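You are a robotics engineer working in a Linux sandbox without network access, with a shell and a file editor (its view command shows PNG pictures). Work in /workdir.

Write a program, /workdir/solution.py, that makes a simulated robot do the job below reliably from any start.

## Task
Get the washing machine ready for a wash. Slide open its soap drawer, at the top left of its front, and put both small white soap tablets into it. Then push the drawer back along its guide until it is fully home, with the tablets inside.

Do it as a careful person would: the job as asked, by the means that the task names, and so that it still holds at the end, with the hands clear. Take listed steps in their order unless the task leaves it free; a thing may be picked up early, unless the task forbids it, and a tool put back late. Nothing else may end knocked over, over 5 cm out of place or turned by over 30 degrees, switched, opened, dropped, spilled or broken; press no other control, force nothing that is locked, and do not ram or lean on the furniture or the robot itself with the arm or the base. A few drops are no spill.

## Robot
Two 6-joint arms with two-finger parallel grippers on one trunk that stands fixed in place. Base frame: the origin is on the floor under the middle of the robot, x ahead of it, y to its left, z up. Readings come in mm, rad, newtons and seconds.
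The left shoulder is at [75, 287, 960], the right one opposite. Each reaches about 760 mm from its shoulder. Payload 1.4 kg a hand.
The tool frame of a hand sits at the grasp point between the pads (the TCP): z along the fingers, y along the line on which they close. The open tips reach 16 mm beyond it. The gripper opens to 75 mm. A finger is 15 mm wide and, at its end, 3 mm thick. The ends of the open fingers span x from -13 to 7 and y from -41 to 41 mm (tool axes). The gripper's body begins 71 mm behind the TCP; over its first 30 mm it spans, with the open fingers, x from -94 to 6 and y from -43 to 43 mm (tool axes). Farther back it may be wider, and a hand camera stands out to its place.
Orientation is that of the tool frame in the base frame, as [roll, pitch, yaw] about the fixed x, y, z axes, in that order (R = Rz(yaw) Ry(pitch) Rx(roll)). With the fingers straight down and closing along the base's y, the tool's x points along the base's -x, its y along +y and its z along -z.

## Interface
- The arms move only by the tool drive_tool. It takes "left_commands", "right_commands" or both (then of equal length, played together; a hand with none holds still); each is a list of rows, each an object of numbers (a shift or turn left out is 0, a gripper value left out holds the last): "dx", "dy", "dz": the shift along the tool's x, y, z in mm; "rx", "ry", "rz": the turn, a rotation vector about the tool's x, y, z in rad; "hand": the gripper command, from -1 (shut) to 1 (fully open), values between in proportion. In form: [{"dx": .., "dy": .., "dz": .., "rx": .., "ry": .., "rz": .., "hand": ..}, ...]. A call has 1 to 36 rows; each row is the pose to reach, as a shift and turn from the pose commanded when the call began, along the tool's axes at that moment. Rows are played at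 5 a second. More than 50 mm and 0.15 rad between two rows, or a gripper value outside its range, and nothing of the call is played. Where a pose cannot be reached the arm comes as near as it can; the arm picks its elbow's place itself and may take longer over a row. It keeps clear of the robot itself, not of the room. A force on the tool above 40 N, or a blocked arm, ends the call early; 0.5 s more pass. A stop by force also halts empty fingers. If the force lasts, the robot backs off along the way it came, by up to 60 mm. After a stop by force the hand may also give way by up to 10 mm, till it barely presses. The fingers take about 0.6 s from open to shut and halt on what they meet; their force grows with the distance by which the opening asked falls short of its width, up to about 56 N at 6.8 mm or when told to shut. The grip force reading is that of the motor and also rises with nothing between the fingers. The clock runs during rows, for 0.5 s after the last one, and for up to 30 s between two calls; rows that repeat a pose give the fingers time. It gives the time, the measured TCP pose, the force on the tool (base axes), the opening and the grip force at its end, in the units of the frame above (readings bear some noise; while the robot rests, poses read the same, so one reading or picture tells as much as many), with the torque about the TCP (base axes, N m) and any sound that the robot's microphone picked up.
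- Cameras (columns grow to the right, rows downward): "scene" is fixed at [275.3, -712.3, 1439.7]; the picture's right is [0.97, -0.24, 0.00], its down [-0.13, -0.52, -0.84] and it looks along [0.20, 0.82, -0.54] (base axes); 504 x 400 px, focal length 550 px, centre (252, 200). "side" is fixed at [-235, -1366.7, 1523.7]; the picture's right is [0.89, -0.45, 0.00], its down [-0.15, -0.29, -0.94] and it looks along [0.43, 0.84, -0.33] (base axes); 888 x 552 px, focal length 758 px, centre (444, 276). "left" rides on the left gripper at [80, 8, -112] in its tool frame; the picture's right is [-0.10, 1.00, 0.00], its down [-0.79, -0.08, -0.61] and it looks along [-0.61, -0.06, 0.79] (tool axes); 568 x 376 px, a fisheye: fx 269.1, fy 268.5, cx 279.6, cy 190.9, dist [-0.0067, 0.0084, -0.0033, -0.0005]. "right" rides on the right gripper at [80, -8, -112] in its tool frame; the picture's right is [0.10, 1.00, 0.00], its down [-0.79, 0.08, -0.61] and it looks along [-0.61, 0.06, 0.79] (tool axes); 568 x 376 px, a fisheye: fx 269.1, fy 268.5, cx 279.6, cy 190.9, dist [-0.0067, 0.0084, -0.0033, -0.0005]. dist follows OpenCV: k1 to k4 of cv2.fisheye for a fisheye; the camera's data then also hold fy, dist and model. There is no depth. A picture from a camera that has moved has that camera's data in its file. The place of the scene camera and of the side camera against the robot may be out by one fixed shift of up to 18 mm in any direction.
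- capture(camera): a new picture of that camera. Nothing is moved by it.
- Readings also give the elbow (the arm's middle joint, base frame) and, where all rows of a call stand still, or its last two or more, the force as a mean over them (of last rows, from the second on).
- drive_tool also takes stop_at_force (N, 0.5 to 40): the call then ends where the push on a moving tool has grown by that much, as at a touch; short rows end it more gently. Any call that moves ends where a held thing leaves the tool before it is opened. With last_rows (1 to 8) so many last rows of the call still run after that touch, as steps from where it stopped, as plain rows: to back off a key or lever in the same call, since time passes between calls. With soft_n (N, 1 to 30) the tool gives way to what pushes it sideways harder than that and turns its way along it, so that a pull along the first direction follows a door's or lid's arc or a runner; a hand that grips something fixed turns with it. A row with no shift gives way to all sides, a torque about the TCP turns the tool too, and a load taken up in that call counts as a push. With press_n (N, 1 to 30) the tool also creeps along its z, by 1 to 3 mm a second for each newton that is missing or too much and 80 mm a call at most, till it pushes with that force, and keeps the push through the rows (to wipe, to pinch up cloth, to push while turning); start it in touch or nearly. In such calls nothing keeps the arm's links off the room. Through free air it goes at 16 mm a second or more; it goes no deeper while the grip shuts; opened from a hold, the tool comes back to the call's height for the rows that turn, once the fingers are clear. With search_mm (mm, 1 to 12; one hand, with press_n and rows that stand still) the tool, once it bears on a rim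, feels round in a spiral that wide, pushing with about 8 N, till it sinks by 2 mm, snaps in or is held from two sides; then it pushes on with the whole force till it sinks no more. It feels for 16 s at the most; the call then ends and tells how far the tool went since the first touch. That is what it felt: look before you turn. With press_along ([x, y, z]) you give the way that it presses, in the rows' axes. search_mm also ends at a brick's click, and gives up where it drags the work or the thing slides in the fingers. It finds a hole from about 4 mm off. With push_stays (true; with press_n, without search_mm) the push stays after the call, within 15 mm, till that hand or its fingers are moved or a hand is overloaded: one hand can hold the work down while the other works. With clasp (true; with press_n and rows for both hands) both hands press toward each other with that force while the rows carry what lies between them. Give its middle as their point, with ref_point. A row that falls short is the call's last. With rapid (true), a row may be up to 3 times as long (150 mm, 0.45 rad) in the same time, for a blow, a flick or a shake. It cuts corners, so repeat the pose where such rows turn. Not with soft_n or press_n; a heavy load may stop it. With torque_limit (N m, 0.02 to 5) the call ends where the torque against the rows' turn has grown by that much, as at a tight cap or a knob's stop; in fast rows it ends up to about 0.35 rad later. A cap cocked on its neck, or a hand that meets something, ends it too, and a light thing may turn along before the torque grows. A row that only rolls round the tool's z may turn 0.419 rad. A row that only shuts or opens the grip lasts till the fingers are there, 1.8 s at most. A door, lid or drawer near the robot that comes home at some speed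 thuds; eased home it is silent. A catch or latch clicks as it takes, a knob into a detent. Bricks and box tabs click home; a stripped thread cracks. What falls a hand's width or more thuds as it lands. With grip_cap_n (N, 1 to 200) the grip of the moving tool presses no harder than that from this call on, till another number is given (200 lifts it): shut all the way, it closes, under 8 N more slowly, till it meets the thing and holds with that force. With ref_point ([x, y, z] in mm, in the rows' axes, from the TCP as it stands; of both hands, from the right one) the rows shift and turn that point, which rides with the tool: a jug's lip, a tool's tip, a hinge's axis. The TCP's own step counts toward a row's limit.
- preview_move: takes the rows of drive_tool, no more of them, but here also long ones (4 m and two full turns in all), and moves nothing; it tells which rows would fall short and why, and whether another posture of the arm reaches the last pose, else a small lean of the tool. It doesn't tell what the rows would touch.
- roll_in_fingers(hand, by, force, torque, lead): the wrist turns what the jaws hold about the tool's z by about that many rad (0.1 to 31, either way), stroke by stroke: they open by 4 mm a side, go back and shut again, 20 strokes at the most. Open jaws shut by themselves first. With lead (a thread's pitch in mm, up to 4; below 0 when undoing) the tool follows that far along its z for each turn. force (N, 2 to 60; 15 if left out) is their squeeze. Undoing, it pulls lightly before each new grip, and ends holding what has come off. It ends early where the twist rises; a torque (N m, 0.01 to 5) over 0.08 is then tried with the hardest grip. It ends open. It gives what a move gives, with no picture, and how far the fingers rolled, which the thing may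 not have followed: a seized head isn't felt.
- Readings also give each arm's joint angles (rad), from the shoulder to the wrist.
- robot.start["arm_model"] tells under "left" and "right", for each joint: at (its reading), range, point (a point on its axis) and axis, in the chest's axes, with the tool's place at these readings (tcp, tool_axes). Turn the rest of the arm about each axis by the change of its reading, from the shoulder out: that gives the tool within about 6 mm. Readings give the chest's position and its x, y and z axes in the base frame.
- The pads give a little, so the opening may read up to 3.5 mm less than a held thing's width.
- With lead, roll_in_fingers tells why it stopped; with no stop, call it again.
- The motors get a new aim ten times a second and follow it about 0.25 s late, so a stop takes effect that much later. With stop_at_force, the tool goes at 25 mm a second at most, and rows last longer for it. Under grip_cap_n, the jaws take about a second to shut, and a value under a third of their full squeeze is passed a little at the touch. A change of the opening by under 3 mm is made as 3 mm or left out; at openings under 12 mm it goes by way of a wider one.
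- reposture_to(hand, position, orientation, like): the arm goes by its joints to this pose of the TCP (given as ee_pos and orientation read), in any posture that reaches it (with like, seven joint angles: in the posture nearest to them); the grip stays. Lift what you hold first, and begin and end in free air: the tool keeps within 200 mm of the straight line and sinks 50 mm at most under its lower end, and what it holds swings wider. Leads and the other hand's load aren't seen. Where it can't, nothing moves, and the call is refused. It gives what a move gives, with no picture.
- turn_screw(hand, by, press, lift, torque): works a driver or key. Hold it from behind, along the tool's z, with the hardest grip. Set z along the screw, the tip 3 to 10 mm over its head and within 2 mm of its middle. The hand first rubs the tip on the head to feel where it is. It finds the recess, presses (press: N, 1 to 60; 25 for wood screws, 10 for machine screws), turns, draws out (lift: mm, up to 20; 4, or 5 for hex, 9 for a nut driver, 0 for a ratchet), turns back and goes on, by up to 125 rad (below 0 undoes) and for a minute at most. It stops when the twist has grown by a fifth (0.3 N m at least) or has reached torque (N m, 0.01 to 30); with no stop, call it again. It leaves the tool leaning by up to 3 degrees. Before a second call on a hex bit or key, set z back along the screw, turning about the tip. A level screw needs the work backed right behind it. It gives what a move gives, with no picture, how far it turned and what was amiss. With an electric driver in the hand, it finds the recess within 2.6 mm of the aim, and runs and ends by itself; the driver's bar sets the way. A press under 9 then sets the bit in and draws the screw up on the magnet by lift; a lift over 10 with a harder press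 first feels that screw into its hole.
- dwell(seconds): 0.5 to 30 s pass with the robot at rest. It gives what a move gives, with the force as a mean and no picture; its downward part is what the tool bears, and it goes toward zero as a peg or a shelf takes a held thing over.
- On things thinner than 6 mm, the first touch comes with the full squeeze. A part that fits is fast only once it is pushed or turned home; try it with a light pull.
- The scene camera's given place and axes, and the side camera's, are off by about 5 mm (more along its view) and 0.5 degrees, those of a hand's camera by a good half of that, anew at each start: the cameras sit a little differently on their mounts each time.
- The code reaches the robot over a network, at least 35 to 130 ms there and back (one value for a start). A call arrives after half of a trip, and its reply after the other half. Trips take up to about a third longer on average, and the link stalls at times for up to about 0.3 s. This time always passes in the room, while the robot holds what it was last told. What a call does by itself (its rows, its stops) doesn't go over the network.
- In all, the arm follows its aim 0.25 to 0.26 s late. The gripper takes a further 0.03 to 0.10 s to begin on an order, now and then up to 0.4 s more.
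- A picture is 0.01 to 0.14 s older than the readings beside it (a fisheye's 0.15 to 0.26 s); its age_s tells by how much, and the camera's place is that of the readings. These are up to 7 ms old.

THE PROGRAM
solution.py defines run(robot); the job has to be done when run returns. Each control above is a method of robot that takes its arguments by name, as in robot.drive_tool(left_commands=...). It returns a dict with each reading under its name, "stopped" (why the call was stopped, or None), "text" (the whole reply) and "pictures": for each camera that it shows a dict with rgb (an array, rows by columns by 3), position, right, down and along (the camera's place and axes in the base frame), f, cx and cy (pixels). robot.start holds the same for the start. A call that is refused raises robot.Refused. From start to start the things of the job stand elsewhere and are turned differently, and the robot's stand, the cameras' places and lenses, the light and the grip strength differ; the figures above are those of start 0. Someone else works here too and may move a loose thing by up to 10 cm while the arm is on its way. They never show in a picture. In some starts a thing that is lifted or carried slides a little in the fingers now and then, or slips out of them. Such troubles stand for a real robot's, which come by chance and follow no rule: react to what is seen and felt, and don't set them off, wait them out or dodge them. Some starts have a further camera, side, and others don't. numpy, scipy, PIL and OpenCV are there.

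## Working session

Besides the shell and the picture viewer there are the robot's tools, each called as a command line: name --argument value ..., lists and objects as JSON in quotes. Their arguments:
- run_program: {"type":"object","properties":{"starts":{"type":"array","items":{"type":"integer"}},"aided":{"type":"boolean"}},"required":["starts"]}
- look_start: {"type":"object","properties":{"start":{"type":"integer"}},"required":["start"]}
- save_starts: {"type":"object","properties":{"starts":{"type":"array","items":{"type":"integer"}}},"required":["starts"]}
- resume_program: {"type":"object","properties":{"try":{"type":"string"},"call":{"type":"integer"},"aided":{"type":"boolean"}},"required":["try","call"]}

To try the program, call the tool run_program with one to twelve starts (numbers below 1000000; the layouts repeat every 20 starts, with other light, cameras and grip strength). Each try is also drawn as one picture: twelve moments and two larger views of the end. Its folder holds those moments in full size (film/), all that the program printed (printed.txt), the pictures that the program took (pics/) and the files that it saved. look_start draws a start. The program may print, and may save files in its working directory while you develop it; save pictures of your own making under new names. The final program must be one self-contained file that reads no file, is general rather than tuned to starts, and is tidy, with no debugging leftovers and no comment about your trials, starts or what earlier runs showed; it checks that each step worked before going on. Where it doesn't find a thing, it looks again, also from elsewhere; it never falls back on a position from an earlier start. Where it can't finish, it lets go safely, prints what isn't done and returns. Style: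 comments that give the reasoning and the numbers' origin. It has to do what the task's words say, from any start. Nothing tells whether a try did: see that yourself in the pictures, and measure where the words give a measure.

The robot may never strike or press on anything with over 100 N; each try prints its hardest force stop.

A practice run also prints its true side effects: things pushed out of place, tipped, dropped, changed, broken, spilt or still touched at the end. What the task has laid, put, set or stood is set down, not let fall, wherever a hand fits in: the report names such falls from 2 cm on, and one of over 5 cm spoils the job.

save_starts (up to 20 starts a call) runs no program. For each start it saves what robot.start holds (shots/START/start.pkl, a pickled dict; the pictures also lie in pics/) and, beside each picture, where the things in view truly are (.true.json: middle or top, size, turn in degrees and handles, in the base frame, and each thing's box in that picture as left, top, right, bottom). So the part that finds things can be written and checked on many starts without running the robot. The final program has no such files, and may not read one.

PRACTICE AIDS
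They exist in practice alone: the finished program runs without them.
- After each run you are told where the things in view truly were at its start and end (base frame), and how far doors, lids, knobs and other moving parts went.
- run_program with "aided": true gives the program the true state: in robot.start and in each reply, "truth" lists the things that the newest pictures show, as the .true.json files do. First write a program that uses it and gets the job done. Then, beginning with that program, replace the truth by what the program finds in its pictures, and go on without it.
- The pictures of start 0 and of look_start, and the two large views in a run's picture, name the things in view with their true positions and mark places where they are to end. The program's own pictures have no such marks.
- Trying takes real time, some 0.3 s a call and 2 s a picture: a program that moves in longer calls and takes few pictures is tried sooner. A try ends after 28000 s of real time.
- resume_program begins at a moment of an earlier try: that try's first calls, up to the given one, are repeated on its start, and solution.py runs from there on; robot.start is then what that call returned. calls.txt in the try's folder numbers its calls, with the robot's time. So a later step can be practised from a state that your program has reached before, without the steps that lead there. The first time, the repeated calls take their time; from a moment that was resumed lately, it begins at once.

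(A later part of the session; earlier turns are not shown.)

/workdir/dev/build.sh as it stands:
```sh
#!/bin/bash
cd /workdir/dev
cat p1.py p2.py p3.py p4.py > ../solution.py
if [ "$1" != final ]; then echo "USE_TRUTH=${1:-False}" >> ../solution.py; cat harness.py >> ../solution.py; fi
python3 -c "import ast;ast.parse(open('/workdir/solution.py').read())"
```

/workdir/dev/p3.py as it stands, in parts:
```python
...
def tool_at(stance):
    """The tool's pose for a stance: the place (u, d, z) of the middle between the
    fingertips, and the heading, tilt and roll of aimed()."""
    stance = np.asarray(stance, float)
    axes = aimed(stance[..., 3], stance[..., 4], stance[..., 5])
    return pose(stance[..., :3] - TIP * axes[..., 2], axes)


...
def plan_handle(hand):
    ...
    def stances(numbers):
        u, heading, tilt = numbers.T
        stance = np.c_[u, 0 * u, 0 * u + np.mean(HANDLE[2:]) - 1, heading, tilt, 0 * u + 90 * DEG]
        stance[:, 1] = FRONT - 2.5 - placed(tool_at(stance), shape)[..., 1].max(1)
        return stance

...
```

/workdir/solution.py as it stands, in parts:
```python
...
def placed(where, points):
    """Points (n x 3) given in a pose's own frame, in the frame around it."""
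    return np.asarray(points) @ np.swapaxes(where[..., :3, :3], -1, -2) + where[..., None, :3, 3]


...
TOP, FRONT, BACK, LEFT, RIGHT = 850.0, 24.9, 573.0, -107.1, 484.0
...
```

```bash
cd /workdir/dev; python3 audit.py 28; sed 's/  */ /g' ../runs/028_start402/trace.txt | grep -E "shut_drawer|release_handle" | sed 's/state.*//' | cut -c1-190 | tail -30; echo; sed 's/  */ /g' ../runs/021_start302/trace.txt | grep -E "shut_drawer|release_handle" | sed 's/state.*//' | cut -c1-190 | tail -16
```

```text
start400 handle(29.6) pick(c0.5 dz-1 gap23.5) rel(z20) pick(c0.0 dz-1 gap23.5) STOP@68:deliver<load_tablets: stopped in row 5 (right h pick(c0.0 dz-1 gap23.5) rel(z28) click Fr15 Fshut20
start401 handle(28.7) pick(c1.4 dz1 gap35.7) rel(z17) pick(c0.0 dz-1 gap23.5) rel(z20) click Fr15 Fshut18
start402 STOP@11:steer<take_handle: stopped in row 3 (left ha handle(27.5) pick(c1.2 dz2 gap23.5) rel(z38) pick(c1.0 dz0 gap35.7) rel(z46) click Fr16 Fshut25
start403 handle(28.4) pick(c2.6 dz2 gap35.6) rel(z41) pick(c6.1 dz6 gap35.9) rel(z49) click Fr15 Fshut24
start404 handle(28.1) pick(c2.7 dz2 gap35.5) rel(z38) pick(c1.5 dz2 gap35.6) STOP@61:deliver<load_tablets: stopped in row 11 (right  pick(c2.0 dz2 gap35.6) rel(z43) click Fr16 Fshut29
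start405 handle(29.0) pick(c0.2 dz0 gap23.6) rel(z8) pick(c0.0 dz-2 gap23.6) rel(z7) click Fr15 Fshut17
start406 handle(28.3) pick(c2.3 dz6 gap23.6) rel(z40) pick(c1.3 dz3 gap35.5) rel(z46) click Fr14 Fshut22
start407 handle(27.1) pick(c0.1 dz-2 gap23.6) rel(z28) pick(c5.5 dz-1 gap35.6) rel(z31) click Fr16 Fshut30
start408 handle(27.6) pick(c2.6 dz-0 gap23.6) rel(z36) pick(c1.0 dz-1 gap35.6) rel(z43) click Fr13 Fshut22
start409 handle(28.4) pick(c1.5 dz1 gap35.6) rel(z30) pick(c0.0 dz-2 gap23.7) rel(z30) click Fr15 Fshut20
start410 handle(27.3) pick(c2.1 dz-0 gap35.7) rel(z44) pick(c1.4 dz-0 gap23.7) rel(z51) click Fr15 Fshut22
start411 handle(27.4) pick(c1.5 dz2 gap35.5) rel(z42) pick(c7.2 dz2 gap35.1) rel(z44) click Fr14 Fshut19
81 151s l slide<shut_drawer tip [ 14.2 2. 755.5] lag [-1.7 1. 0.1] F [-9.2 6. 3.2] gap 27.3 58.7 slk 15 44 
82 152s l slide<shut_drawer tip [ 14.2 2.8 755.6] lag [-1.7 1.1 0.2] F [-7.1 5. 2.8] gap 27.3 59.4 slk 14 44 
83 153s l slide<shut_drawer tip [ 14.2 3.9 755.5] lag [-1.7 1. 0.1] F [-8.3 5.7 1.8] gap 27.3 58.5 slk 13 44 
84 154s l slide<shut_drawer tip [ 14.3 4.9 755.6] lag [-1.7 0.9 0.2] F [-8.8 5.9 1.6] gap 27.3 59.1 slk 12 44 
85 155s l slide<shut_drawer tip [ 14.2 6. 755.7] lag [-1.6 1. 0.3] F [-8.9 5.9 2.2] gap 27.3 59.0 slk 11 44 
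86 156s l slide<shut_drawer tip [ 14.1 6.8 755.6] lag [-1.7 1.2 0.2] F [-9.3 6.3 2.3] gap 27.3 59.2 slk 10 44 
87 158s l slide<shut_drawer tip [ 14.2 7.9 755.8] lag [-1.7 1. 0.4] F [-9.1 5.7 2.4] gap 27.3 58.5 slk 9 44 
88 159s l slide<shut_drawer tip [ 14. 9. 755.6] lag [-1.5 1. 0.2] F [-8.7 6. 2.3] gap 27.3 59.1 slk 8 44 
89 160s l slide<shut_drawer tip [ 14.2 10.1 755.7] lag [-1.6 0.9 0.3] F [-8.1 5.4 2.8] gap 27.3 59.4 slk 7 44 
90 161s l slide<shut_drawer tip [ 14.1 11.4 755.6] lag [-1.3 0.8 0.2] F [-9.9 5.9 2.7] gap 27.3 58.5 slk 6 44 
91 162s l slide<shut_drawer tip [ 14. 12.2 755.7] lag [-1.3 0.9 0.3] F [-12.2 7.6 3.6] gap 27.3 59.0 slk 5 44 
92 163s l slide<shut_drawer tip [ 13.9 12.9 755.7] lag [-1.5 1.2 0.3] F [-15.3 9.4 4.5] gap 27.3 59.1 slk 5 44 
93 164s l slide<shut_drawer tip [ 14. 14.7 755.6] lag [-1. 0.6 0.2] F [-13.6 9.7 4.8] gap 27.3 59.1 slk 4 44 ['heard: click']
94 165s l slide<shut_drawer tip [ 14. 15.2 755.4] lag [-1.3 1. -0.1] F [-19.7 13.7 6.6] gap 27.3 59.6 slk 3 44 
95 167s l slide<shut_drawer tip [ 14. 14.9 756.3] lag [ 0.1 -0.6 0.7] F [ 4.2 -1.9 0.4] gap 27.0 59.2 slk 5 44 
96 169s l grip<release_handle tip [ 13.6 13.3 750.3] lag [-0.7 0.8 -5. ] F [ 5.6 -3. -3.5] gap 50.2 0.1 slk 5 44 
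97 171s l release_handle<shut_drawer tip [ 16.5 -26.9 749.6] lag [ -3.8 -0.8 -13.9] F [ 5.1 -3.8 -3.7] gap 50.2 0.1 slk 43 44 
98 172s l look_at_handle<shut_drawer tip [ 19. -53.5 755.7] lag [ -3.7 -1.4 -13.4] F [ 5. -2.6 -4. ] gap 50.2 0.1 slk 70 43 
99 LOOK 14 l look_at_handle<shut_drawer match 0.50 jump [ 2.4 0.1 -0.1] [ 0. -0.1 0.1] 
100 174s l shut_drawer<_run_code tip [ 17.7 -131. 814.8] lag [ -2.2 -0.4 -11.3] F [ 3.6 -2.2 -3.9] gap 50.2 0.0 slk 156 42 

100 179s l slide<shut_drawer tip [ 13.7 8.2 755.4] lag [2.7 1.6 8.2] F [-7.1 5.1 1.6] gap 27.2 56.2 slk 9 43 
101 180s l slide<shut_drawer tip [ 13.6 8.7 755.4] lag [2.4 2. 8.2] F [-7.2 6. 3. ] gap 27.2 56.4 slk 8 43 
102 181s l slide<shut_drawer tip [ 13.5 10.5 755.4] lag [3.1 1.5 8.2] F [-7.2 5.7 1. ] gap 27.2 56.6 slk 8 43 
103 182s l slide<shut_drawer tip [ 13.5 10.5 755.4] lag [2.4 2.2 8.2] F [-7.3 4.3 2.8] gap 27.2 56.2 slk 7 43 
104 183s l slide<shut_drawer tip [ 13.4 11.9 755.6] lag [2.7 2. 8.4] F [-8.8 5.8 3.2] gap 27.2 56.0 slk 6 43 
105 184s l slide<shut_drawer tip [ 13.4 13.1 755.5] lag [2.8 1.9 8.3] F [-11.1 8. 3.9] gap 27.2 56.3 slk 5 43 
106 185s l slide<shut_drawer tip [ 13.5 14.7 755.4] lag [3.1 1.4 8.2] F [-10.7 7.1 3.1] gap 27.2 56.6 slk 4 43 ['heard: click']
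107 186s l slide<shut_drawer tip [ 13.6 15. 755.3] lag [2.6 1.8 8.1] F [-10.4 7.2 4.1] gap 27.2 55.7 slk 3 43 
108 187s l slide<shut_drawer tip [ 13.4 15.5 755.1] lag [2.5 2.3 7.9] F [-14.5 10.7 5.5] gap 27.0 56.4 slk 2 43 
109 188s l slide<shut_drawer tip [ 13.1 15.4 756.3] lag [0. 0. 0.] F [-6. 2.9 0.9] gap 26.7 53.6 slk 2 45 STOP stopped in row 2 (left hand): the force on the tool passed its limit at 43 N (t
110 189s l slide<shut_drawer tip [ 12.9 15.2 756.2] lag [ 0.1 0.3 -0.1] F [-7.7 4. 2.3] gap 26.7 53.4 slk 2 45 
111 192s l grip<release_handle tip [ 12.2 15.2 757. ] lag [0.6 0.8 0.7] F [-1.6 1.6 1.6] gap 49.7 0.1 slk 2 45 
112 194s l release_handle<shut_drawer tip [ 15.1 -25.7 748.1] lag [ -3.1 -0.6 -14.3] F [ 5.1 -4.8 -4.5] gap 49.7 0.0 slk 40 44 
113 195s l look_at_handle<shut_drawer tip [ 18.5 -54.7 757.4] lag [ -3.4 -1.1 -11.7] F [ 1.1 -0.2 -0.8] gap 49.7 0.0 slk 71 43 
114 LOOK 18 l look_at_handle<shut_drawer match 0.53 jump [1.9 0.3 0.1] [0.4 0. 0. ] 
115 197s l shut_drawer<_run_code tip [ 17.3 -131.5 817.1] lag [-0.8 -1.5 -8.8] F [ 3.6 -1.8 -2.7] gap 49.7 0.0 slk 158 42 
```

```bash
cd /workdir/dev; sed 's/  */ /g' ../runs/028_start402/trace.txt | sed 's/true s.*//' | cut -c1-330 | head -26; echo; for s in 410; do sed 's/  */ /g' ../runs/028_start$s/trace.txt | sed 's/true s.*//' | cut -c1-200 | head -20; done; grep -h "STOP" ../runs/028_start40[04]/trace.txt | sed 's/  */ /g' | cut -c1-400
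```

```text
1 3s l locate_machine<_run_code tip [378.5 62.1 947.2] lag [-0.1 -0.7 -1.4] F [ 2.9 -3.2 1.6] gap 75.1 0.2 slk 209 93 
 plan_handle [ 15. 16.6 754.6 90. 78. 90. ] 
3 8s l open_drawer<_run_code tip [ 18.2 -128.6 849.1] lag [-2.3 -2.2 3.3] F [ 1.3 -0.3 -0.6] gap 49.9 0.1 slk 165 43 
4 LOOK 1 l open_drawer<_run_code match 0.63 jump [ 7.3 -3.6 -1.9] [-0.1 1.8 -0.7] state [ 700.8 -83. -2.2 -136.5 -5. -2.9 -2. -2. 0.5 0.4 -0.6] 
5 11s l look_at_handle<take_handle tip [ 11.9 -50.8 777.6] lag [2.3 1.8 8.3] F [-4.7 3. 3.2] gap 49.9 0.1 slk 71 42 
6 LOOK 2 l look_at_handle<take_handle match 0.58 jump [-0.8 3.1 5.2] [ 2.5 -0.1 -0. ] state [ 700.8 -82.9 -2.7 -136.7 -3.9 2.4 -0.2 0.5 0.2 0.4 -0.5] 
 plan_handle [ 15. 16.4 754.6 90.3 77.8 90. ] 
7 14s l steer<take_handle tip [ 16.3 -13.9 760.8] lag [2.5 0.8 8.2] F [-5.5 3.9 3.5] gap 49.9 0.1 slk 34 44 
8 LOOK 3 l take_handle<open_drawer match 0.46 jump [ 1.9 -2.2 -1.3] [-0.4 0.3 -0.1] state [ 701.5 -81.8 -2.4 -136.4 -4.7 0.9 -2.3 0.1 0.9 0.2 0.1] 
9 16s l steer<glide tip [ 16.2 -2.9 759.5] lag [ 2. -0.1 9. ] F [-0.2 2.4 -0.1] gap 49.9 0.1 slk 22 44 
10 17s l steer<glide tip [ 14.4 6.2 756.5] lag [2.2 0.5 8.9] F [-7.7 5.6 3.9] gap 49.9 0.1 slk 12 44 
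11 18s l steer<take_handle tip [ 13.6 14.9 755.2] lag [0. 0. 0.] F [-1.6 0.6 -0.1] gap 49.9 0.0 slk 4 44 STOP stopped in row 3 (left hand): the force on the tool passed its limit at 40 N (the readings are from after the stop); the commanded pose is now the measured one 
12 20s l grip<take_handle tip [ 13.5 14.8 756.1] lag [0. 0.2 0.8] F [ 1.9 -1. 0.6] gap 27.5 58.8 slk 4 44 
13 25s l slide<open_drawer tip [ 17.3 -184. 753.7] lag [-2.1 -3.4 -1.8] F [ 1.3 -3.1 -1.6] gap 27.3 59.0 slk 181 14 
14 26s l slide<open_drawer tip [ 17.4 -183.9 753.7] lag [-2.6 -3. -1.8] F [-0.1 -2.5 -1.6] gap 27.3 58.8 slk 180 14 
15 29s r look_from<survey tip [110.1 -30.6 964.3] lag [-0.5 0.2 4.2] F [-7.6 -2.3 -3.6] gap 75.1 0.1 slk 11 50 
16 LOOK 4 r look_from<survey match 0.76 jump [ 3.4 -4.1 -13.3] [2.5 3.3 2.9] state [ 703.5 -81. 0. -135.3 8. -1.2 7.6 1.9 3.3 2. 197.1] 
 tablets [([117.3, 61.9, 850. , 75. , 54.9]), ([ 16.9, 63.4, 850. , 135. , 54.1])] true []
 plan_grasp [113.6 62.9 854.9 164.7 33.2 -0.3] cost 1.0 gap 60
 plan_grasp [ 13.2 67.1 856.5 136.1 50.9 0.7] cost 1.1 gap 48
 plan_grasp [ 13.2 67.1 856.5 136.1 50.9 0.7] cost 1.1 gap 48
17 35s r approach<pick tip [ 63.4 18.1 935.9] lag [ 0. 0.6 -5.5] F [5.7 2.9 0.9] gap 48.1 0.0 slk 44 117 
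18 LOOK 5 r approach<pick match 0.90 jump [ 1.1 1.8 -4. ] [-1. 0.4 0.2] state [ 699.8 -80.6 0.4 -135.7 13. -2.3 6.8 1.2 3.7 2.4 196.7] 
 tablets [([ 15.3, 63. , 850. , 142.5, 67.2])] true []
 plan_grasp [ 11.2 66.1 856.5 143.1 50.4 0.3] cost 1.0 gap 48
19 37s r approach<pick tip [ 29.5 53.4 905.9] lag [-0.6 -1. 7.2] F [-13.1 -2.6 -0.9] gap 48.1 0.0 slk 15 112 

1 3s l locate_machine<_run_code tip [378.3 60.7 946.7] lag [-0.3 -2.1 -1.9] F [ 2.8 -4.2 1.7] gap 75.0 0.0 slk 209 93 
 plan_handle [ 20.4 16.3 754.6 89.4 77.5 90. ] 
3 8s l open_drawer<_run_code tip [ 21.2 -130.7 848.2] lag [-2.4 -1.1 1.2] F [-3. 0.4 2.9] gap 50.1 0.0 slk 163 45 
4 LOOK 1 l open_drawer<_run_code match 0.63 jump [-12. -3. 0.5] [-0.3 0.2 1.1] state [ 707.3 -75. 3.9 -134.7 3.2 1.5 -3.8 -1.4 -1. 3.4 -0.7] 
5 11s l look_at_handle<take_handle tip [ 20.6 -50.5 777. ] lag [ 0. -1.3 7. ] F [-5.2 3.9 3.6] gap 50.1 0.0 slk 73 49 
6 LOOK 2 l look_at_handle<take_handle match 0.58 jump [-4.9 1.9 4.7] [2.6 0. 0.1] state [ 706.1 -79.4 3.6 -135.7 5. 6.6 -1.1 1.2 -1.9 3.7 -0.5] 
 plan_handle [ 15. 16.2 754.6 89. 77.4 90. ] 
7 14s l steer<take_handle tip [ 12.5 -13.8 761.6] lag [ 2.1 -0.7 7.4] F [-2.9 2.8 3.1] gap 50.1 0.1 slk 34 51 
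8 LOOK 3 l take_handle<open_drawer match 0.48 jump [ 0.1 -1.2 -1.7] [ 0.1 0.4 -0.1] state [ 706.2 -79. 3.8 -135.7 5.4 4.9 -2.2 1.3 -1.5 3.6 -0.2] 
9 16s l steer<glide tip [ 14.7 -3.6 759.8] lag [ 1.8 -0.5 8.3] F [-6.9 4.2 4. ] gap 50.1 0.0 slk 24 50 
10 17s l steer<glide tip [ 13.8 6.4 756.7] lag [2.4 0.3 8.4] F [-8. 6.1 3.7] gap 50.1 0.0 slk 13 50 
11 18s l steer<take_handle tip [ 16. 16.4 753.9] lag [ 1.8 -0.3 7.7] F [-12.8 8.6 5.4] gap 50.1 0.0 slk 4 50 
12 20s l grip<take_handle tip [ 15.5 16.9 755.8] lag [ 2.6 -0.3 9.5] F [-5.2 3.4 1.4] gap 27.3 51.2 slk 4 50 
13 24s l slide<open_drawer tip [ 15.7 -183.5 751.8] lag [ 2.2 -0.4 5.4] F [ 2.7 -1.2 -0.4] gap 27.0 51.6 slk 181 11 
14 26s l slide<open_drawer tip [ 15.8 -183.5 751.8] lag [1.3 0.4 5.4] F [ 1.8 -2. -0.2] gap 27.0 50.7 slk 180 11 
15 29s r look_from<survey tip [108.8 -30.8 965. ] lag [0.1 1.3 4.9] F [-6.8 -1.8 -1.7] gap 75.0 0.0 slk 3 43 
16 LOOK 4 r look_from<survey match 0.83 jump [-5. -0.8 1.3] [1.4 0.1 1.2] state [ 704.5 -80.4 3.6 -135.2 -2. 1.8 0.1 1. 0.1 0.7 198.5] 
 tablets [([ 99.1, 63.2, 850. , 90. , 62.7]), ([ 14.4, 45.2, 850. , 75. , 56.2]), ([223.3, 120.2, 850. , 172.5, 22. ])] true []
 plan_grasp [ 98.5 68.4 856.9 96.2 49.1 3.9] cost 1.2 gap 48
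 plan_grasp [ 9.2 46.7 856.8 163.5 53. -0.8] cost 2.3 gap 60
68 119s r deliver<load_tablets tip [ 88.7 68.7 888.8] lag [0. 0. 0.] F [0.1 1. 0.6] gap 0.0 0.1 slk 52 83 STOP stopped in row 5 (right hand): the held thing left the tool; the commanded pose is now the measured one 
61 112s r deliver<load_tablets tip [-14.9 55.9 895.9] lag [0. 0. 0.] F [12.3 5.8 2.1] gap 23.7 0.0 slk 3 106 STOP stopped in row 11 (right hand): the held thing left the tool; the commanded pose is now the measured one 
```

```bash
cd /workdir/dev; python3 - <<'E'
def sub(f,a,b):
    s=open(f).read(); assert s.count(a)==1,(f,a,s.count(a)); open(f,'w').write(s.replace(a,b))
sub('p3.py','''        stance[:, 1] = FRONT - 2.5 - placed(tool_at(stance), shape)[..., 1].max(1)
''','''        # Short of the drawer's face by what a picture may err along the guide.
        stance[:, 1] = FRONT - 4.5 - placed(tool_at(stance), shape)[..., 1].max(1)
''')
E
./build.sh final; grep -nE "open\(|pickle|truth|TRUTH|print\(|import " ../solution.py; grep -niE "\btrial|\btry [0-9]|start [0-9]|\brun [0-9]|debug|todo" ../solution.py; wc -l ../solution.py; md5sum ../solution.py; cp ../solution.py final_r29.py
```

```text
12:from copy import deepcopy
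13:from functools import partial
15:import cv2
16:import numpy as np
17:from scipy.ndimage import map_coordinates
18:from scipy.spatial.transform import Rotation
1351:        print("Done: both tablets are in the drawer, and it is home.")
1354:        print("Stopped, because %s. Not done: %s." % (trouble, ", ".join(job.to_do)))
694:        """Set the fingers; they may start 0.5 s late and take a second."""
1354 ../solution.py
df79ce7f2002b4635277af8048911664  ../solution.py
```

run_program --starts '[412,413,414,415,416,417,418,419,420,421,422,430]'

```text
start 412: the program ran to its end; ended at 187 s after 101 calls; force stops 0; side effects: none; picture: runs/029_start412/film.png
truly, at the start (base frame, mm): washing machine soap drawer middle [631.0, -156.0, 770.0], slid to 0.0 (shut 0.0, open 200.0); dishwasher tablet middle [629.0, -130.0, 857.0], turned 151.0 degrees; dishwasher tablet middle [582.0, -180.0, 857.0], turned -40.0 degrees; washing machine start button middle [261.0, -409.0, 760.0], slid to -0.0 (shut 0.0, open 2.0); washing machine power button middle [335.0, -335.0, 760.0], slid to -0.0 (shut 0.0, open 2.0); bread board middle [240.0, 424.0, 1165.0], turned -45.0 degrees; washing machine program dial middle [439.0, -219.0, 776.0], turned to -0.0 degrees (shut 0.0, open 315.0); face cloth middle [617.0, -403.0, 853.0], its own corners [[395.0, -401.0, 853.0], [607.0, -616.0, 853.0], [828.0, -407.0, 853.0], [615.0, -192.0, 853.0]], 100% lying open; powder crock middle [608.0, -707.0, 900.0], turned -135.0 degrees
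truly, at the end (base frame, mm): washing machine soap drawer middle [631.0, -156.0, 770.0], slid to 0.0 (shut 0.0, open 200.0); dishwasher tablet middle [654.0, -119.0, 748.0], turned -130.0 degrees; dishwasher tablet middle [687.0, -151.0, 748.0], turned 45.0 degrees; washing machine program dial middle [439.0, -219.0, 776.0], turned to -0.0 degrees (shut 0.0, open 315.0); washing machine power button middle [335.0, -335.0, 760.0], slid to -0.0 (shut 0.0, open 2.0); washing machine start button middle [261.0, -409.0, 760.0], slid to -0.0 (shut 0.0, open 2.0); face cloth middle [617.0, -403.0, 853.0], its own corners [[395.0, -401.0, 853.0], [607.0, -616.0, 853.0], [828.0, -407.0, 853.0], [615.0, -192.0, 853.0]], 100% lying open
truly, parts that move: washing machine soap drawer slides from 0 (shut) to 200 (open) mm: 0 at the start, 0 to 196.6 on the way, 0 at the end; washing machine start button slides from 0 (shut) to 2 (open) mm: -0 at the start, -0 to -0 on the way, -0 at the end; washing machine power button slides from 0 (shut) to 2 (open) mm: -0 at the start, -0 to -0 on the way, -0 at the end; washing machine program dial turns from 0 (shut) to 315 (open) degrees: -0 at the start, -0 to -0 on the way, -0 at the end; washing machine door turns from 0 (shut) to 130 (open) degrees: 0 at the start, 0 to 0 on the way, 0 at the end
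Done: both tablets are in the drawer, and it is home.

start 413: the program ran to its end; ended at 174 s after 98 calls; force stops 0; side effects: none; picture: runs/029_start413/film.png
truly, at the start (base frame, mm): washing machine soap drawer middle [702.0, -156.0, 770.0], slid to 0.0 (shut 0.0, open 200.0); dishwasher tablet middle [705.0, -139.0, 857.0], turned -121.0 degrees; dishwasher tablet middle [607.0, -225.0, 857.0], turned -79.0 degrees; washing machine program dial middle [510.0, -219.0, 776.0], turned to -0.0 degrees (shut 0.0, open 315.0); washing machine power button middle [406.0, -335.0, 760.0], slid to -0.0 (shut 0.0, open 2.0); washing machine start button middle [332.0, -409.0, 760.0], slid to -0.0 (shut 0.0, open 2.0); bread board middle [311.0, 424.0, 1165.0], turned -45.0 degrees
truly, at the end (base frame, mm): washing machine soap drawer middle [702.0, -156.0, 770.0], slid to 0.0 (shut 0.0, open 200.0); dishwasher tablet middle [736.0, -131.0, 748.0], turned -147.0 degrees; dishwasher tablet middle [770.0, -164.0, 748.0], turned -44.0 degrees; washing machine program dial middle [510.0, -219.0, 776.0], turned to -0.0 degrees (shut 0.0, open 315.0); washing machine power button middle [406.0, -335.0, 760.0], slid to -0.0 (shut 0.0, open 2.0); washing machine start button middle [332.0, -409.0, 760.0], slid to -0.0 (shut 0.0, open 2.0); face cloth middle [687.0, -403.0, 853.0], its own corners [[466.0, -401.0, 853.0], [678.0, -616.0, 853.0], [898.0, -407.0, 853.0], [686.0, -192.0, 853.0]], 100% lying open
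truly, parts that move: washing machine soap drawer slides from 0 (shut) to 200 (open) mm: 0 at the start, 0 to 198.9 on the way, 0 at the end; washing machine program dial turns from 0 (shut) to 315 (open) degrees: -0 at the start, -0 to -0 on the way, -0 at the end; washing machine power button slides from 0 (shut) to 2 (open) mm: -0 at the start, -0 to -0 on the way, -0 at the end; washing machine start button slides from 0 (shut) to 2 (open) mm: -0 at the start, -0 to -0 on the way, -0 at the end; washing machine door turns from 0 (shut) to 130 (open) degrees: 0 at the start, 0 to 0 on the way, 0 at the end
Done: both tablets are in the drawer, and it is home.

start 414: the program ran to its end; ended at 188 s after 105 calls; force stops 0; side effects: none; picture: runs/029_start414/film.png
truly, at the start (base frame, mm): washing machine soap drawer middle [631.0, -157.0, 770.0], slid to 0.0 (shut 0.0, open 200.0); dishwasher tablet middle [615.0, -134.0, 857.0], turned -45.0 degrees; dishwasher tablet middle [567.0, -161.0, 857.0], turned 69.0 degrees; washing machine start button middle [261.0, -409.0, 760.0], slid to -0.0 (shut 0.0, open 2.0); washing machine power button middle [335.0, -335.0, 760.0], slid to -0.0 (shut 0.0, open 2.0); bread board middle [240.0, 424.0, 1165.0], turned -45.0 degrees; washing machine program dial middle [439.0, -220.0, 776.0], turned to -0.0 degrees (shut 0.0, open 315.0); face cloth middle [617.0, -403.0, 853.0], its own corners [[395.0, -401.0, 853.0], [607.0, -616.0, 853.0], [827.0, -407.0, 853.0], [615.0, -192.0, 853.0]], 100% lying open; powder crock middle [608.0, -707.0, 900.0], turned -135.0 degrees
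truly, at the end (base frame, mm): washing machine soap drawer middle [631.0, -157.0, 770.0], slid to 0.0 (shut 0.0, open 200.0); dishwasher tablet middle [655.0, -122.0, 748.0], turned 50.0 degrees; dishwasher tablet middle [690.0, -155.0, 748.0], turned 45.0 degrees; washing machine program dial middle [439.0, -220.0, 776.0], turned to -0.0 degrees (shut 0.0, open 315.0); washing machine power button middle [335.0, -335.0, 760.0], slid to -0.0 (shut 0.0, open 2.0); washing machine start button middle [261.0, -409.0, 760.0], slid to -0.0 (shut 0.0, open 2.0); face cloth middle [617.0, -403.0, 853.0], its own corners [[395.0, -401.0, 853.0], [607.0, -616.0, 853.0], [827.0, -407.0, 853.0], [615.0, -192.0, 853.0]], 100% lying open
truly, parts that move: washing machine soap drawer slides from 0 (shut) to 200 (open) mm: 0 at the start, 0 to 198.1 on the way, 0 at the end; washing machine start button slides from 0 (shut) to 2 (open) mm: -0 at the start, -0 to -0 on the way, -0 at the end; washing machine power button slides from 0 (shut) to 2 (open) mm: -0 at the start, -0 to -0 on the way, -0 at the end; washing machine program dial turns from 0 (shut) to 315 (open) degrees: -0 at the start, -0 to -0 on the way, -0 at the end; washing machine door turns from 0 (shut) to 130 (open) degrees: 0 at the start, 0 to 0 on the way, 0 at the end
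Done: both tablets are in the drawer, and it is home.

start 415: the program ran to its end; ended at 203 s after 110 calls; force stops 0; side effects: none; picture: runs/029_start415/film.png
truly, at the start (base frame, mm): washing machine soap drawer middle [667.0, -192.0, 770.0], slid to 0.0 (shut 0.0, open 200.0); dishwasher tablet middle [650.0, -152.0, 857.0], turned 133.0 degrees; dishwasher tablet middle [551.0, -244.0, 857.0], turned 100.0 degrees; washing machine start button middle [296.0, -444.0, 760.0], slid to -0.0 (shut 0.0, open 2.0); washing machine power button middle [370.0, -370.0, 760.0], slid to -0.0 (shut 0.0, open 2.0); bread board middle [275.0, 389.0, 1165.0], turned -45.0 degrees; washing machine program dial middle [474.0, -255.0, 776.0], turned to -0.0 degrees (shut 0.0, open 315.0)
truly, at the end (base frame, mm): washing machine soap drawer middle [667.0, -192.0, 770.0], slid to 0.0 (shut 0.0, open 200.0); dishwasher tablet middle [692.0, -148.0, 748.0], turned -124.0 degrees; dishwasher tablet middle [722.0, -189.0, 748.0], turned 136.0 degrees; washing machine program dial middle [474.0, -255.0, 776.0], turned to -0.0 degrees (shut 0.0, open 315.0); washing machine power button middle [370.0, -370.0, 760.0], slid to -0.0 (shut 0.0, open 2.0); washing machine start button middle [296.0, -444.0, 760.0], slid to -0.0 (shut 0.0, open 2.0); face cloth middle [652.0, -438.0, 853.0], its own corners [[430.0, -436.0, 853.0], [643.0, -652.0, 853.0], [863.0, -442.0, 853.0], [651.0, -227.0, 853.0]], 100% lying open
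truly, parts that move: washing machine soap drawer slides from 0 (shut) to 200 (open) mm: 0 at the start, 0 to 198.5 on the way, 0 at the end; washing machine start button slides from 0 (shut) to 2 (open) mm: -0 at the start, -0 to -0 on the way, -0 at the end; washing machine power button slides from 0 (shut) to 2 (open) mm: -0 at the start, -0 to -0 on the way, -0 at the end; washing machine program dial turns from 0 (shut) to 315 (open) degrees: -0 at the start, -0 to -0 on the way, -0 at the end; washing machine door turns from 0 (shut) to 130 (open) degrees: 0 at the start, 0 to 0 on the way, 0 at the end
Done: both tablets are in the drawer, and it is home.

start 416: the program ran to its end; ended at 168 s after 94 calls; force stops 0; side effects: none; picture: runs/029_start416/film.png
truly, at the start (base frame, mm): washing machine soap drawer middle [702.0, -156.0, 770.0], slid to 0.0 (shut 0.0, open 200.0); dishwasher tablet middle [688.0, -149.0, 857.0], turned 88.0 degrees; dishwasher tablet middle [641.0, -178.0, 857.0], turned 171.0 degrees; washing machine start button middle [332.0, -409.0, 760.0], slid to -0.0 (shut 0.0, open 2.0); washing machine power button middle [406.0, -335.0, 760.0], slid to -0.0 (shut 0.0, open 2.0); bread board middle [311.0, 424.0, 1165.0], turned -45.0 degrees; washing machine program dial middle [510.0, -219.0, 776.0], turned to -0.0 degrees (shut 0.0, open 315.0)
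truly, at the end (base frame, mm): washing machine soap drawer middle [702.0, -156.0, 770.0], slid to 0.0 (shut 0.0, open 200.0); dishwasher tablet middle [758.0, -163.0, 748.0], turned 135.0 degrees; dishwasher tablet middle [732.0, -123.0, 748.0], turned -135.0 degrees; washing machine program dial middle [510.0, -219.0, 776.0], turned to -0.0 degrees (shut 0.0, open 315.0); washing machine power button middle [406.0, -335.0, 760.0], slid to -0.0 (shut 0.0, open 2.0); washing machine start button middle [332.0, -409.0, 760.0], slid to -0.0 (shut 0.0, open 2.0); face cloth middle [687.0, -403.0, 853.0], its own corners [[466.0, -401.0, 853.0], [678.0, -616.0, 853.0], [898.0, -407.0, 853.0], [686.0, -192.0, 853.0]], 100% lying open
truly, parts that move: washing machine soap drawer slides from 0 (shut) to 200 (open) mm: 0 at the start, 0 to 196.6 on the way, 0 at the end; washing machine start button slides from 0 (shut) to 2 (open) mm: -0 at the start, -0 to -0 on the way, -0 at the end; washing machine power button slides from 0 (shut) to 2 (open) mm: -0 at the start, -0 to -0 on the way, -0 at the end; washing machine program dial turns from 0 (shut) to 315 (open) degrees: -0 at the start, -0 to -0 on the way, -0 at the end; washing machine door turns from 0 (shut) to 130 (open) degrees: 0 at the start, 0 to 0 on the way, 0 at the end
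Done: both tablets are in the drawer, and it is home.

start 417: the program ran to its end; ended at 166 s after 92 calls; force stops 0; side effects: none; picture: runs/029_start417/film.png
truly, at the start (base frame, mm): washing machine soap drawer middle [737.0, -121.0, 770.0], slid to 0.0 (shut 0.0, open 200.0); dishwasher tablet middle [709.0, -84.0, 857.0], turned -8.0 degrees; dishwasher tablet middle [643.0, -174.0, 857.0], turned -141.0 degrees; washing machine power button middle [441.0, -299.0, 760.0], slid to -0.0 (shut 0.0, open 2.0); washing machine start button middle [367.0, -374.0, 760.0], slid to -0.0 (shut 0.0, open 2.0); washing machine program dial middle [545.0, -184.0, 776.0], turned to -0.0 degrees (shut 0.0, open 315.0); bread board middle [346.0, 460.0, 1165.0], turned -45.0 degrees
truly, at the end (base frame, mm): washing machine soap drawer middle [737.0, -121.0, 770.0], slid to 0.0 (shut 0.0, open 200.0); dishwasher tablet middle [762.0, -84.0, 748.0], turned 46.0 degrees; dishwasher tablet middle [796.0, -115.0, 748.0], turned -136.0 degrees; washing machine program dial middle [545.0, -184.0, 776.0], turned to -0.0 degrees (shut 0.0, open 315.0); washing machine power button middle [441.0, -299.0, 760.0], slid to -0.0 (shut 0.0, open 2.0); washing machine start button middle [367.0, -374.0, 760.0], slid to -0.0 (shut 0.0, open 2.0); face cloth middle [723.0, -368.0, 853.0], its own corners [[501.0, -365.0, 853.0], [713.0, -581.0, 853.0], [934.0, -372.0, 853.0], [721.0, -156.0, 853.0]], 100% lying open
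truly, parts that move: washing machine soap drawer slides from 0 (shut) to 200 (open) mm: 0 at the start, 0 to 196.3 on the way, 0 at the end; washing machine power button slides from 0 (shut) to 2 (open) mm: -0 at the start, -0 to -0 on the way, -0 at the end; washing machine start button slides from 0 (shut) to 2 (open) mm: -0 at the start, -0 to -0 on the way, -0 at the end; washing machine program dial turns from 0 (shut) to 315 (open) degrees: -0 at the start, -0 to -0 on the way, -0 at the end; washing machine door turns from 0 (shut) to 130 (open) degrees: 0 at the start, 0 to 0 on the way, 0 at the end
Done: both tablets are in the drawer, and it is home.

start 418: the program ran to its end; ended at 185 s after 101 calls; force stops 0; side effects: none; picture: runs/029_start418/film.png
truly, at the start (base frame, mm): washing machine soap drawer middle [702.0, -156.0, 770.0], slid to 0.0 (shut 0.0, open 200.0); dishwasher tablet middle [652.0, -128.0, 857.0], turned 125.0 degrees; dishwasher tablet middle [564.0, -239.0, 857.0], turned -24.0 degrees; washing machine power button middle [406.0, -335.0, 760.0], slid to -0.0 (shut 0.0, open 2.0); washing machine program dial middle [510.0, -219.0, 776.0], turned to -0.0 degrees (shut 0.0, open 315.0); washing machine start button middle [332.0, -409.0, 760.0], slid to -0.0 (shut 0.0, open 2.0); bread board middle [311.0, 424.0, 1165.0], turned -45.0 degrees
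truly, at the end (base frame, mm): washing machine soap drawer middle [702.0, -156.0, 770.0], slid to 0.0 (shut 0.0, open 200.0); dishwasher tablet middle [733.0, -126.0, 748.0], turned 135.0 degrees; dishwasher tablet middle [770.0, -158.0, 748.0], turned 46.0 degrees; washing machine program dial middle [510.0, -219.0, 776.0], turned to -0.0 degrees (shut 0.0, open 315.0); washing machine power button middle [406.0, -335.0, 760.0], slid to -0.0 (shut 0.0, open 2.0); washing machine start button middle [332.0, -409.0, 760.0], slid to -0.0 (shut 0.0, open 2.0); face cloth middle [687.0, -403.0, 853.0], its own corners [[466.0, -401.0, 853.0], [678.0, -616.0, 853.0], [898.0, -407.0, 853.0], [686.0, -192.0, 853.0]], 100% lying open
truly, parts that move: washing machine soap drawer slides from 0 (shut) to 200 (open) mm: 0 at the start, 0 to 195.3 on the way, 0 at the end; washing machine power button slides from 0 (shut) to 2 (open) mm: -0 at the start, -0 to -0 on the way, -0 at the end; washing machine program dial turns from 0 (shut) to 315 (open) degrees: -0 at the start, -0 to -0 on the way, -0 at the end; washing machine start button slides from 0 (shut) to 2 (open) mm: -0 at the start, -0 to -0 on the way, -0 at the end; washing machine door turns from 0 (shut) to 130 (open) degrees: 0 at the start, 0 to 0 on the way, 0 at the end
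Done: both tablets are in the drawer, and it is home.

start 419: the program ran to its end; ended at 183 s after 102 calls; force stops 0; side effects: none; picture: runs/029_start419/film.png
truly, at the start (base frame, mm): washing machine soap drawer middle [667.0, -192.0, 770.0], slid to 0.0 (shut 0.0, open 200.0); dishwasher tablet middle [663.0, -177.0, 857.0], turned 131.0 degrees; dishwasher tablet middle [585.0, -237.0, 857.0], turned 12.0 degrees; washing machine program dial middle [474.0, -255.0, 776.0], turned to -0.0 degrees (shut 0.0, open 315.0); washing machine power button middle [370.0, -370.0, 760.0], slid to -0.0 (shut 0.0, open 2.0); bread board middle [276.0, 389.0, 1165.0], turned -45.0 degrees; washing machine start button middle [296.0, -445.0, 760.0], slid to -0.0 (shut 0.0, open 2.0); face cloth middle [652.0, -439.0, 853.0], its own corners [[430.0, -436.0, 853.0], [642.0, -652.0, 853.0], [863.0, -443.0, 853.0], [651.0, -227.0, 853.0]], 100% lying open
truly, at the end (base frame, mm): washing machine soap drawer middle [667.0, -192.0, 770.0], slid to 0.0 (shut 0.0, open 200.0); dishwasher tablet middle [697.0, -161.0, 748.0], turned 134.0 degrees; dishwasher tablet middle [731.0, -199.0, 748.0], turned 41.0 degrees; washing machine program dial middle [474.0, -255.0, 776.0], turned to -0.0 degrees (shut 0.0, open 315.0); washing machine power button middle [370.0, -370.0, 760.0], slid to -0.0 (shut 0.0, open 2.0); washing machine start button middle [296.0, -445.0, 760.0], slid to -0.0 (shut 0.0, open 2.0); face cloth middle [652.0, -439.0, 853.0], its own corners [[430.0, -436.0, 853.0], [642.0, -652.0, 853.0], [863.0, -443.0, 853.0], [651.0, -227.0, 853.0]], 100% lying open
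truly, parts that move: washing machine soap drawer slides from 0 (shut) to 200 (open) mm: 0 at the start, 0 to 195.9 on the way, 0 at the end; washing machine program dial turns from 0 (shut) to 315 (open) degrees: -0 at the start, -0 to -0 on the way, -0 at the end; washing machine power button slides from 0 (shut) to 2 (open) mm: -0 at the start, -0 to -0 on the way, -0 at the end; washing machine start button slides from 0 (shut) to 2 (open) mm: -0 at the start, -0 to -0 on the way, -0 at the end; washing machine door turns from 0 (shut) to 130 (open) degrees: 0 at the start, 0 to 0 on the way, 0 at the end
Done: both tablets are in the drawer, and it is home.

start 420: the program ran to its end; ended at 183 s after 102 calls; force stops 0; side effects: none; picture: runs/029_start420/film.png
truly, at the start (base frame, mm): washing machine soap drawer middle [667.0, -121.0, 770.0], slid to 0.0 (shut 0.0, open 200.0); dishwasher tablet middle [638.0, -90.0, 857.0], turned -112.0 degrees; dishwasher tablet middle [559.0, -177.0, 857.0], turned -159.0 degrees; washing machine power button middle [370.0, -299.0, 760.0], slid to -0.0 (shut 0.0, open 2.0); washing machine program dial middle [474.0, -184.0, 776.0], turned to -0.0 degrees (shut 0.0, open 315.0); washing machine start button middle [296.0, -374.0, 760.0], slid to -0.0 (shut 0.0, open 2.0); bread board middle [275.0, 460.0, 1165.0], turned -45.0 degrees; face cloth middle [652.0, -368.0, 853.0], its own corners [[430.0, -365.0, 853.0], [642.0, -581.0, 853.0], [863.0, -372.0, 853.0], [651.0, -156.0, 853.0]], 100% lying open
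truly, at the end (base frame, mm): washing machine soap drawer middle [667.0, -121.0, 770.0], slid to 0.0 (shut 0.0, open 200.0); dishwasher tablet middle [698.0, -84.0, 748.0], turned -137.0 degrees; dishwasher tablet middle [729.0, -121.0, 748.0], turned -135.0 degrees; washing machine program dial middle [474.0, -184.0, 776.0], turned to -0.0 degrees (shut 0.0, open 315.0); washing machine power button middle [370.0, -299.0, 760.0], slid to -0.0 (shut 0.0, open 2.0); washing machine start button middle [296.0, -374.0, 760.0], slid to -0.0 (shut 0.0, open 2.0); face cloth middle [652.0, -368.0, 853.0], its own corners [[430.0, -365.0, 853.0], [642.0, -581.0, 853.0], [863.0, -372.0, 853.0], [651.0, -156.0, 853.0]], 100% lying open
truly, parts that move: washing machine soap drawer slides from 0 (shut) to 200 (open) mm: 0 at the start, 0 to 197.9 on the way, 0 at the end; washing machine power button slides from 0 (shut) to 2 (open) mm: -0 at the start, -0 to -0 on the way, -0 at the end; washing machine program dial turns from 0 (shut) to 315 (open) degrees: -0 at the start, -0 to -0 on the way, -0 at the end; washing machine start button slides from 0 (shut) to 2 (open) mm: -0 at the start, -0 to -0 on the way, -0 at the end; washing machine door turns from 0 (shut) to 130 (open) degrees: 0 at the start, 0 to 0 on the way, 0 at the end
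Done: both tablets are in the drawer, and it is home.

start 421: the program ran to its end; ended at 179 s after 96 calls; force stops 0; side effects: none; picture: runs/029_start421/film.png
truly, at the start (base frame, mm): washing machine soap drawer middle [702.0, -156.0, 770.0], slid to 0.0 (shut 0.0, open 200.0); dishwasher tablet middle [687.0, -109.0, 857.0], turned 113.0 degrees; dishwasher tablet middle [613.0, -191.0, 857.0], turned -126.0 degrees; washing machine start button middle [332.0, -409.0, 760.0], slid to -0.0 (shut 0.0, open 2.0); washing machine power button middle [406.0, -335.0, 760.0], slid to -0.0 (shut 0.0, open 2.0); bread board middle [311.0, 424.0, 1165.0], turned -45.0 degrees; washing machine program dial middle [510.0, -219.0, 776.0], turned to -0.0 degrees (shut 0.0, open 315.0)
truly, at the end (base frame, mm): washing machine soap drawer middle [702.0, -156.0, 770.0], slid to 0.0 (shut 0.0, open 200.0); dishwasher tablet middle [741.0, -129.0, 748.0], turned 130.0 degrees; dishwasher tablet middle [774.0, -167.0, 748.0], turned -147.0 degrees; washing machine program dial middle [510.0, -219.0, 776.0], turned to -0.0 degrees (shut 0.0, open 315.0); washing machine power button middle [406.0, -335.0, 760.0], slid to -0.0 (shut 0.0, open 2.0); washing machine start button middle [332.0, -409.0, 760.0], slid to -0.0 (shut 0.0, open 2.0); face cloth middle [687.0, -403.0, 853.0], its own corners [[466.0, -401.0, 853.0], [678.0, -616.0, 853.0], [898.0, -407.0, 853.0], [686.0, -192.0, 853.0]], 100% lying open
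truly, parts that move: washing machine soap drawer slides from 0 (shut) to 200 (open) mm: 0 at the start, 0 to 197.3 on the way, 0 at the end; washing machine start button slides from 0 (shut) to 2 (open) mm: -0 at the start, -0 to -0 on the way, -0 at the end; washing machine power button slides from 0 (shut) to 2 (open) mm: -0 at the start, -0 to -0 on the way, -0 at the end; washing machine program dial turns from 0 (shut) to 315 (open) degrees: -0 at the start, -0 to -0 on the way, -0 at the end; washing machine door turns from 0 (shut) to 130 (open) degrees: 0 at the start, 0 to 0 on the way, 0 at the end
Done: both tablets are in the drawer, and it is home.

start 422: the program ran to its end; ended at 176 s after 95 calls; force stops 0; side effects: none; picture: runs/029_start422/film.png
truly, at the start (base frame, mm): washing machine soap drawer middle [773.0, -156.0, 770.0], slid to 0.0 (shut 0.0, open 200.0); dishwasher tablet middle [735.0, -135.0, 857.0], turned 10.0 degrees; dishwasher tablet middle [663.0, -207.0, 857.0], turned 119.0 degrees; washing machine power button middle [477.0, -335.0, 760.0], slid to -0.0 (shut 0.0, open 2.0); washing machine start button middle [402.0, -409.0, 760.0], slid to -0.0 (shut 0.0, open 2.0); washing machine program dial middle [580.0, -219.0, 776.0], turned to -0.0 degrees (shut 0.0, open 315.0); bread board middle [381.0, 424.0, 1165.0], turned -45.0 degrees
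truly, at the end (base frame, mm): washing machine soap drawer middle [773.0, -156.0, 770.0], slid to 0.0 (shut 0.0, open 200.0); dishwasher tablet middle [794.0, -109.0, 748.0], turned 50.0 degrees; dishwasher tablet middle [820.0, -145.0, 748.0], turned 125.0 degrees; washing machine program dial middle [580.0, -219.0, 776.0], turned to -0.0 degrees (shut 0.0, open 315.0); washing machine power button middle [477.0, -335.0, 760.0], slid to -0.0 (shut 0.0, open 2.0); washing machine start button middle [402.0, -409.0, 760.0], slid to -0.0 (shut 0.0, open 2.0); face cloth middle [758.0, -403.0, 853.0], its own corners [[536.0, -401.0, 853.0], [749.0, -616.0, 853.0], [969.0, -407.0, 853.0], [757.0, -192.0, 853.0]], 100% lying open; washing machine door middle [581.0, -230.0, 442.0], turned to 0.0 degrees (shut 0.0, open 130.0)
truly, parts that move: washing machine soap drawer slides from 0 (shut) to 200 (open) mm: 0 at the start, 0 to 199.3 on the way, 0 at the end; washing machine power button slides from 0 (shut) to 2 (open) mm: -0 at the start, -0 to -0 on the way, -0 at the end; washing machine start button slides from 0 (shut) to 2 (open) mm: -0 at the start, -0 to -0 on the way, -0 at the end; washing machine program dial turns from 0 (shut) to 315 (open) degrees: -0 at the start, -0 to -0 on the way, -0 at the end; washing machine door turns from 0 (shut) to 130 (open) degrees: 0 at the start, 0 to 0 on the way, 0 at the end
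Done: both tablets are in the drawer, and it is home.

start 430: the program ran to its end; ended at 182 s after 101 calls; force stops 1, the hardest at 40 N; side effects: none; picture: runs/029_start430/film.png
truly, at the start (base frame, mm): washing machine soap drawer middle [773.0, -156.0, 770.0], slid to 0.0 (shut 0.0, open 200.0); dishwasher tablet middle [723.0, -122.0, 857.0], turned 115.0 degrees; dishwasher tablet middle [677.0, -195.0, 857.0], turned 134.0 degrees; washing machine start button middle [402.0, -409.0, 760.0], slid to -0.0 (shut 0.0, open 2.0); bread board middle [381.0, 424.0, 1165.0], turned -45.0 degrees; washing machine power button middle [477.0, -335.0, 760.0], slid to -0.0 (shut 0.0, open 2.0)
truly, at the end (base frame, mm): washing machine soap drawer middle [773.0, -156.0, 770.0], slid to 0.0 (shut 0.0, open 200.0); dishwasher tablet middle [841.0, -159.0, 748.0], turned 128.0 degrees; dishwasher tablet middle [810.0, -125.0, 748.0], turned -137.0 degrees; washing machine program dial middle [580.0, -219.0, 776.0], turned to -0.0 degrees (shut 0.0, open 315.0); washing machine power button middle [477.0, -335.0, 760.0], slid to -0.0 (shut 0.0, open 2.0); washing machine start button middle [402.0, -409.0, 760.0], slid to -0.0 (shut 0.0, open 2.0); face cloth middle [758.0, -403.0, 853.0], its own corners [[536.0, -401.0, 853.0], [749.0, -616.0, 853.0], [969.0, -407.0, 853.0], [757.0, -192.0, 853.0]], 100% lying open; washing machine door middle [581.0, -230.0, 442.0], turned to 0.0 degrees (shut 0.0, open 130.0)
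truly, parts that move: washing machine soap drawer slides from 0 (shut) to 200 (open) mm: 0 at the start, 0 to 197.7 on the way, 0 at the end; washing machine start button slides from 0 (shut) to 2 (open) mm: -0 at the start, -0 to -0 on the way, -0 at the end; washing machine power button slides from 0 (shut) to 2 (open) mm: -0 at the start, -0 to -0 on the way, -0 at the end; washing machine program dial turns from 0 (shut) to 315 (open) degrees: -0 at the start, -0 to -0 on the way, -0 at the end; washing machine door turns from 0 (shut) to 130 (open) degrees: 0 at the start, 0 to 0 on the way, 0 at the end
Done: both tablets are in the drawer, and it is home.
```

```bash
cd /workdir/runs; ls 029_start430 029_start415; head -5 029_start430/calls.txt | cut -c1-260; echo; for d in 029_start*; do echo "$d: $(grep -iE 'stop|left the tool|thud|force on' $d/calls.txt | cut -c1-220 | tr '\n' '|')"; done; echo; tail -32 029_start430/calls.txt | cut -c1-200
```

```text
029_start415:
calls.txt
film
film.png
pics
printed.txt
solution.py

029_start430:
calls.txt
film
film.png
pics
printed.txt
solution.py
1 3.0 s drive_tool
2 3.1 s capture
3 8.4 s drive_tool
4 8.5 s capture
5 10.8 s drive_tool

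029_start412: 
029_start413: 
029_start414: 
029_start415: 
029_start416: 
029_start417: 
029_start418: 
029_start419: 
029_start420: 
029_start421: 
029_start422: 
029_start430: 

70 131.9 s drive_tool
71 133.7 s drive_tool
72 135.1 s drive_tool
73 136.4 s drive_tool
74 137.4 s drive_tool
75 139.6 s drive_tool
76 140.8 s drive_tool
77 142.4 s drive_tool
78 143.6 s drive_tool
79 145.2 s drive_tool
80 146.7 s drive_tool
81 151.9 s drive_tool
82 152.0 s capture
83 157.1 s drive_tool
84 161.8 s drive_tool
85 163.0 s drive_tool
86 164.0 s drive_tool
87 165.0 s drive_tool
88 165.9 s drive_tool
89 167.1 s drive_tool
90 168.3 s drive_tool
91 169.3 s drive_tool
92 170.5 s drive_tool
93 171.4 s drive_tool
94 172.6 s drive_tool
95 173.6 s drive_tool
96 174.6 s drive_tool
97 176.8 s drive_tool
98 178.5 s drive_tool
99 179.7 s drive_tool
100 179.8 s capture
101 182.1 s drive_tool
```

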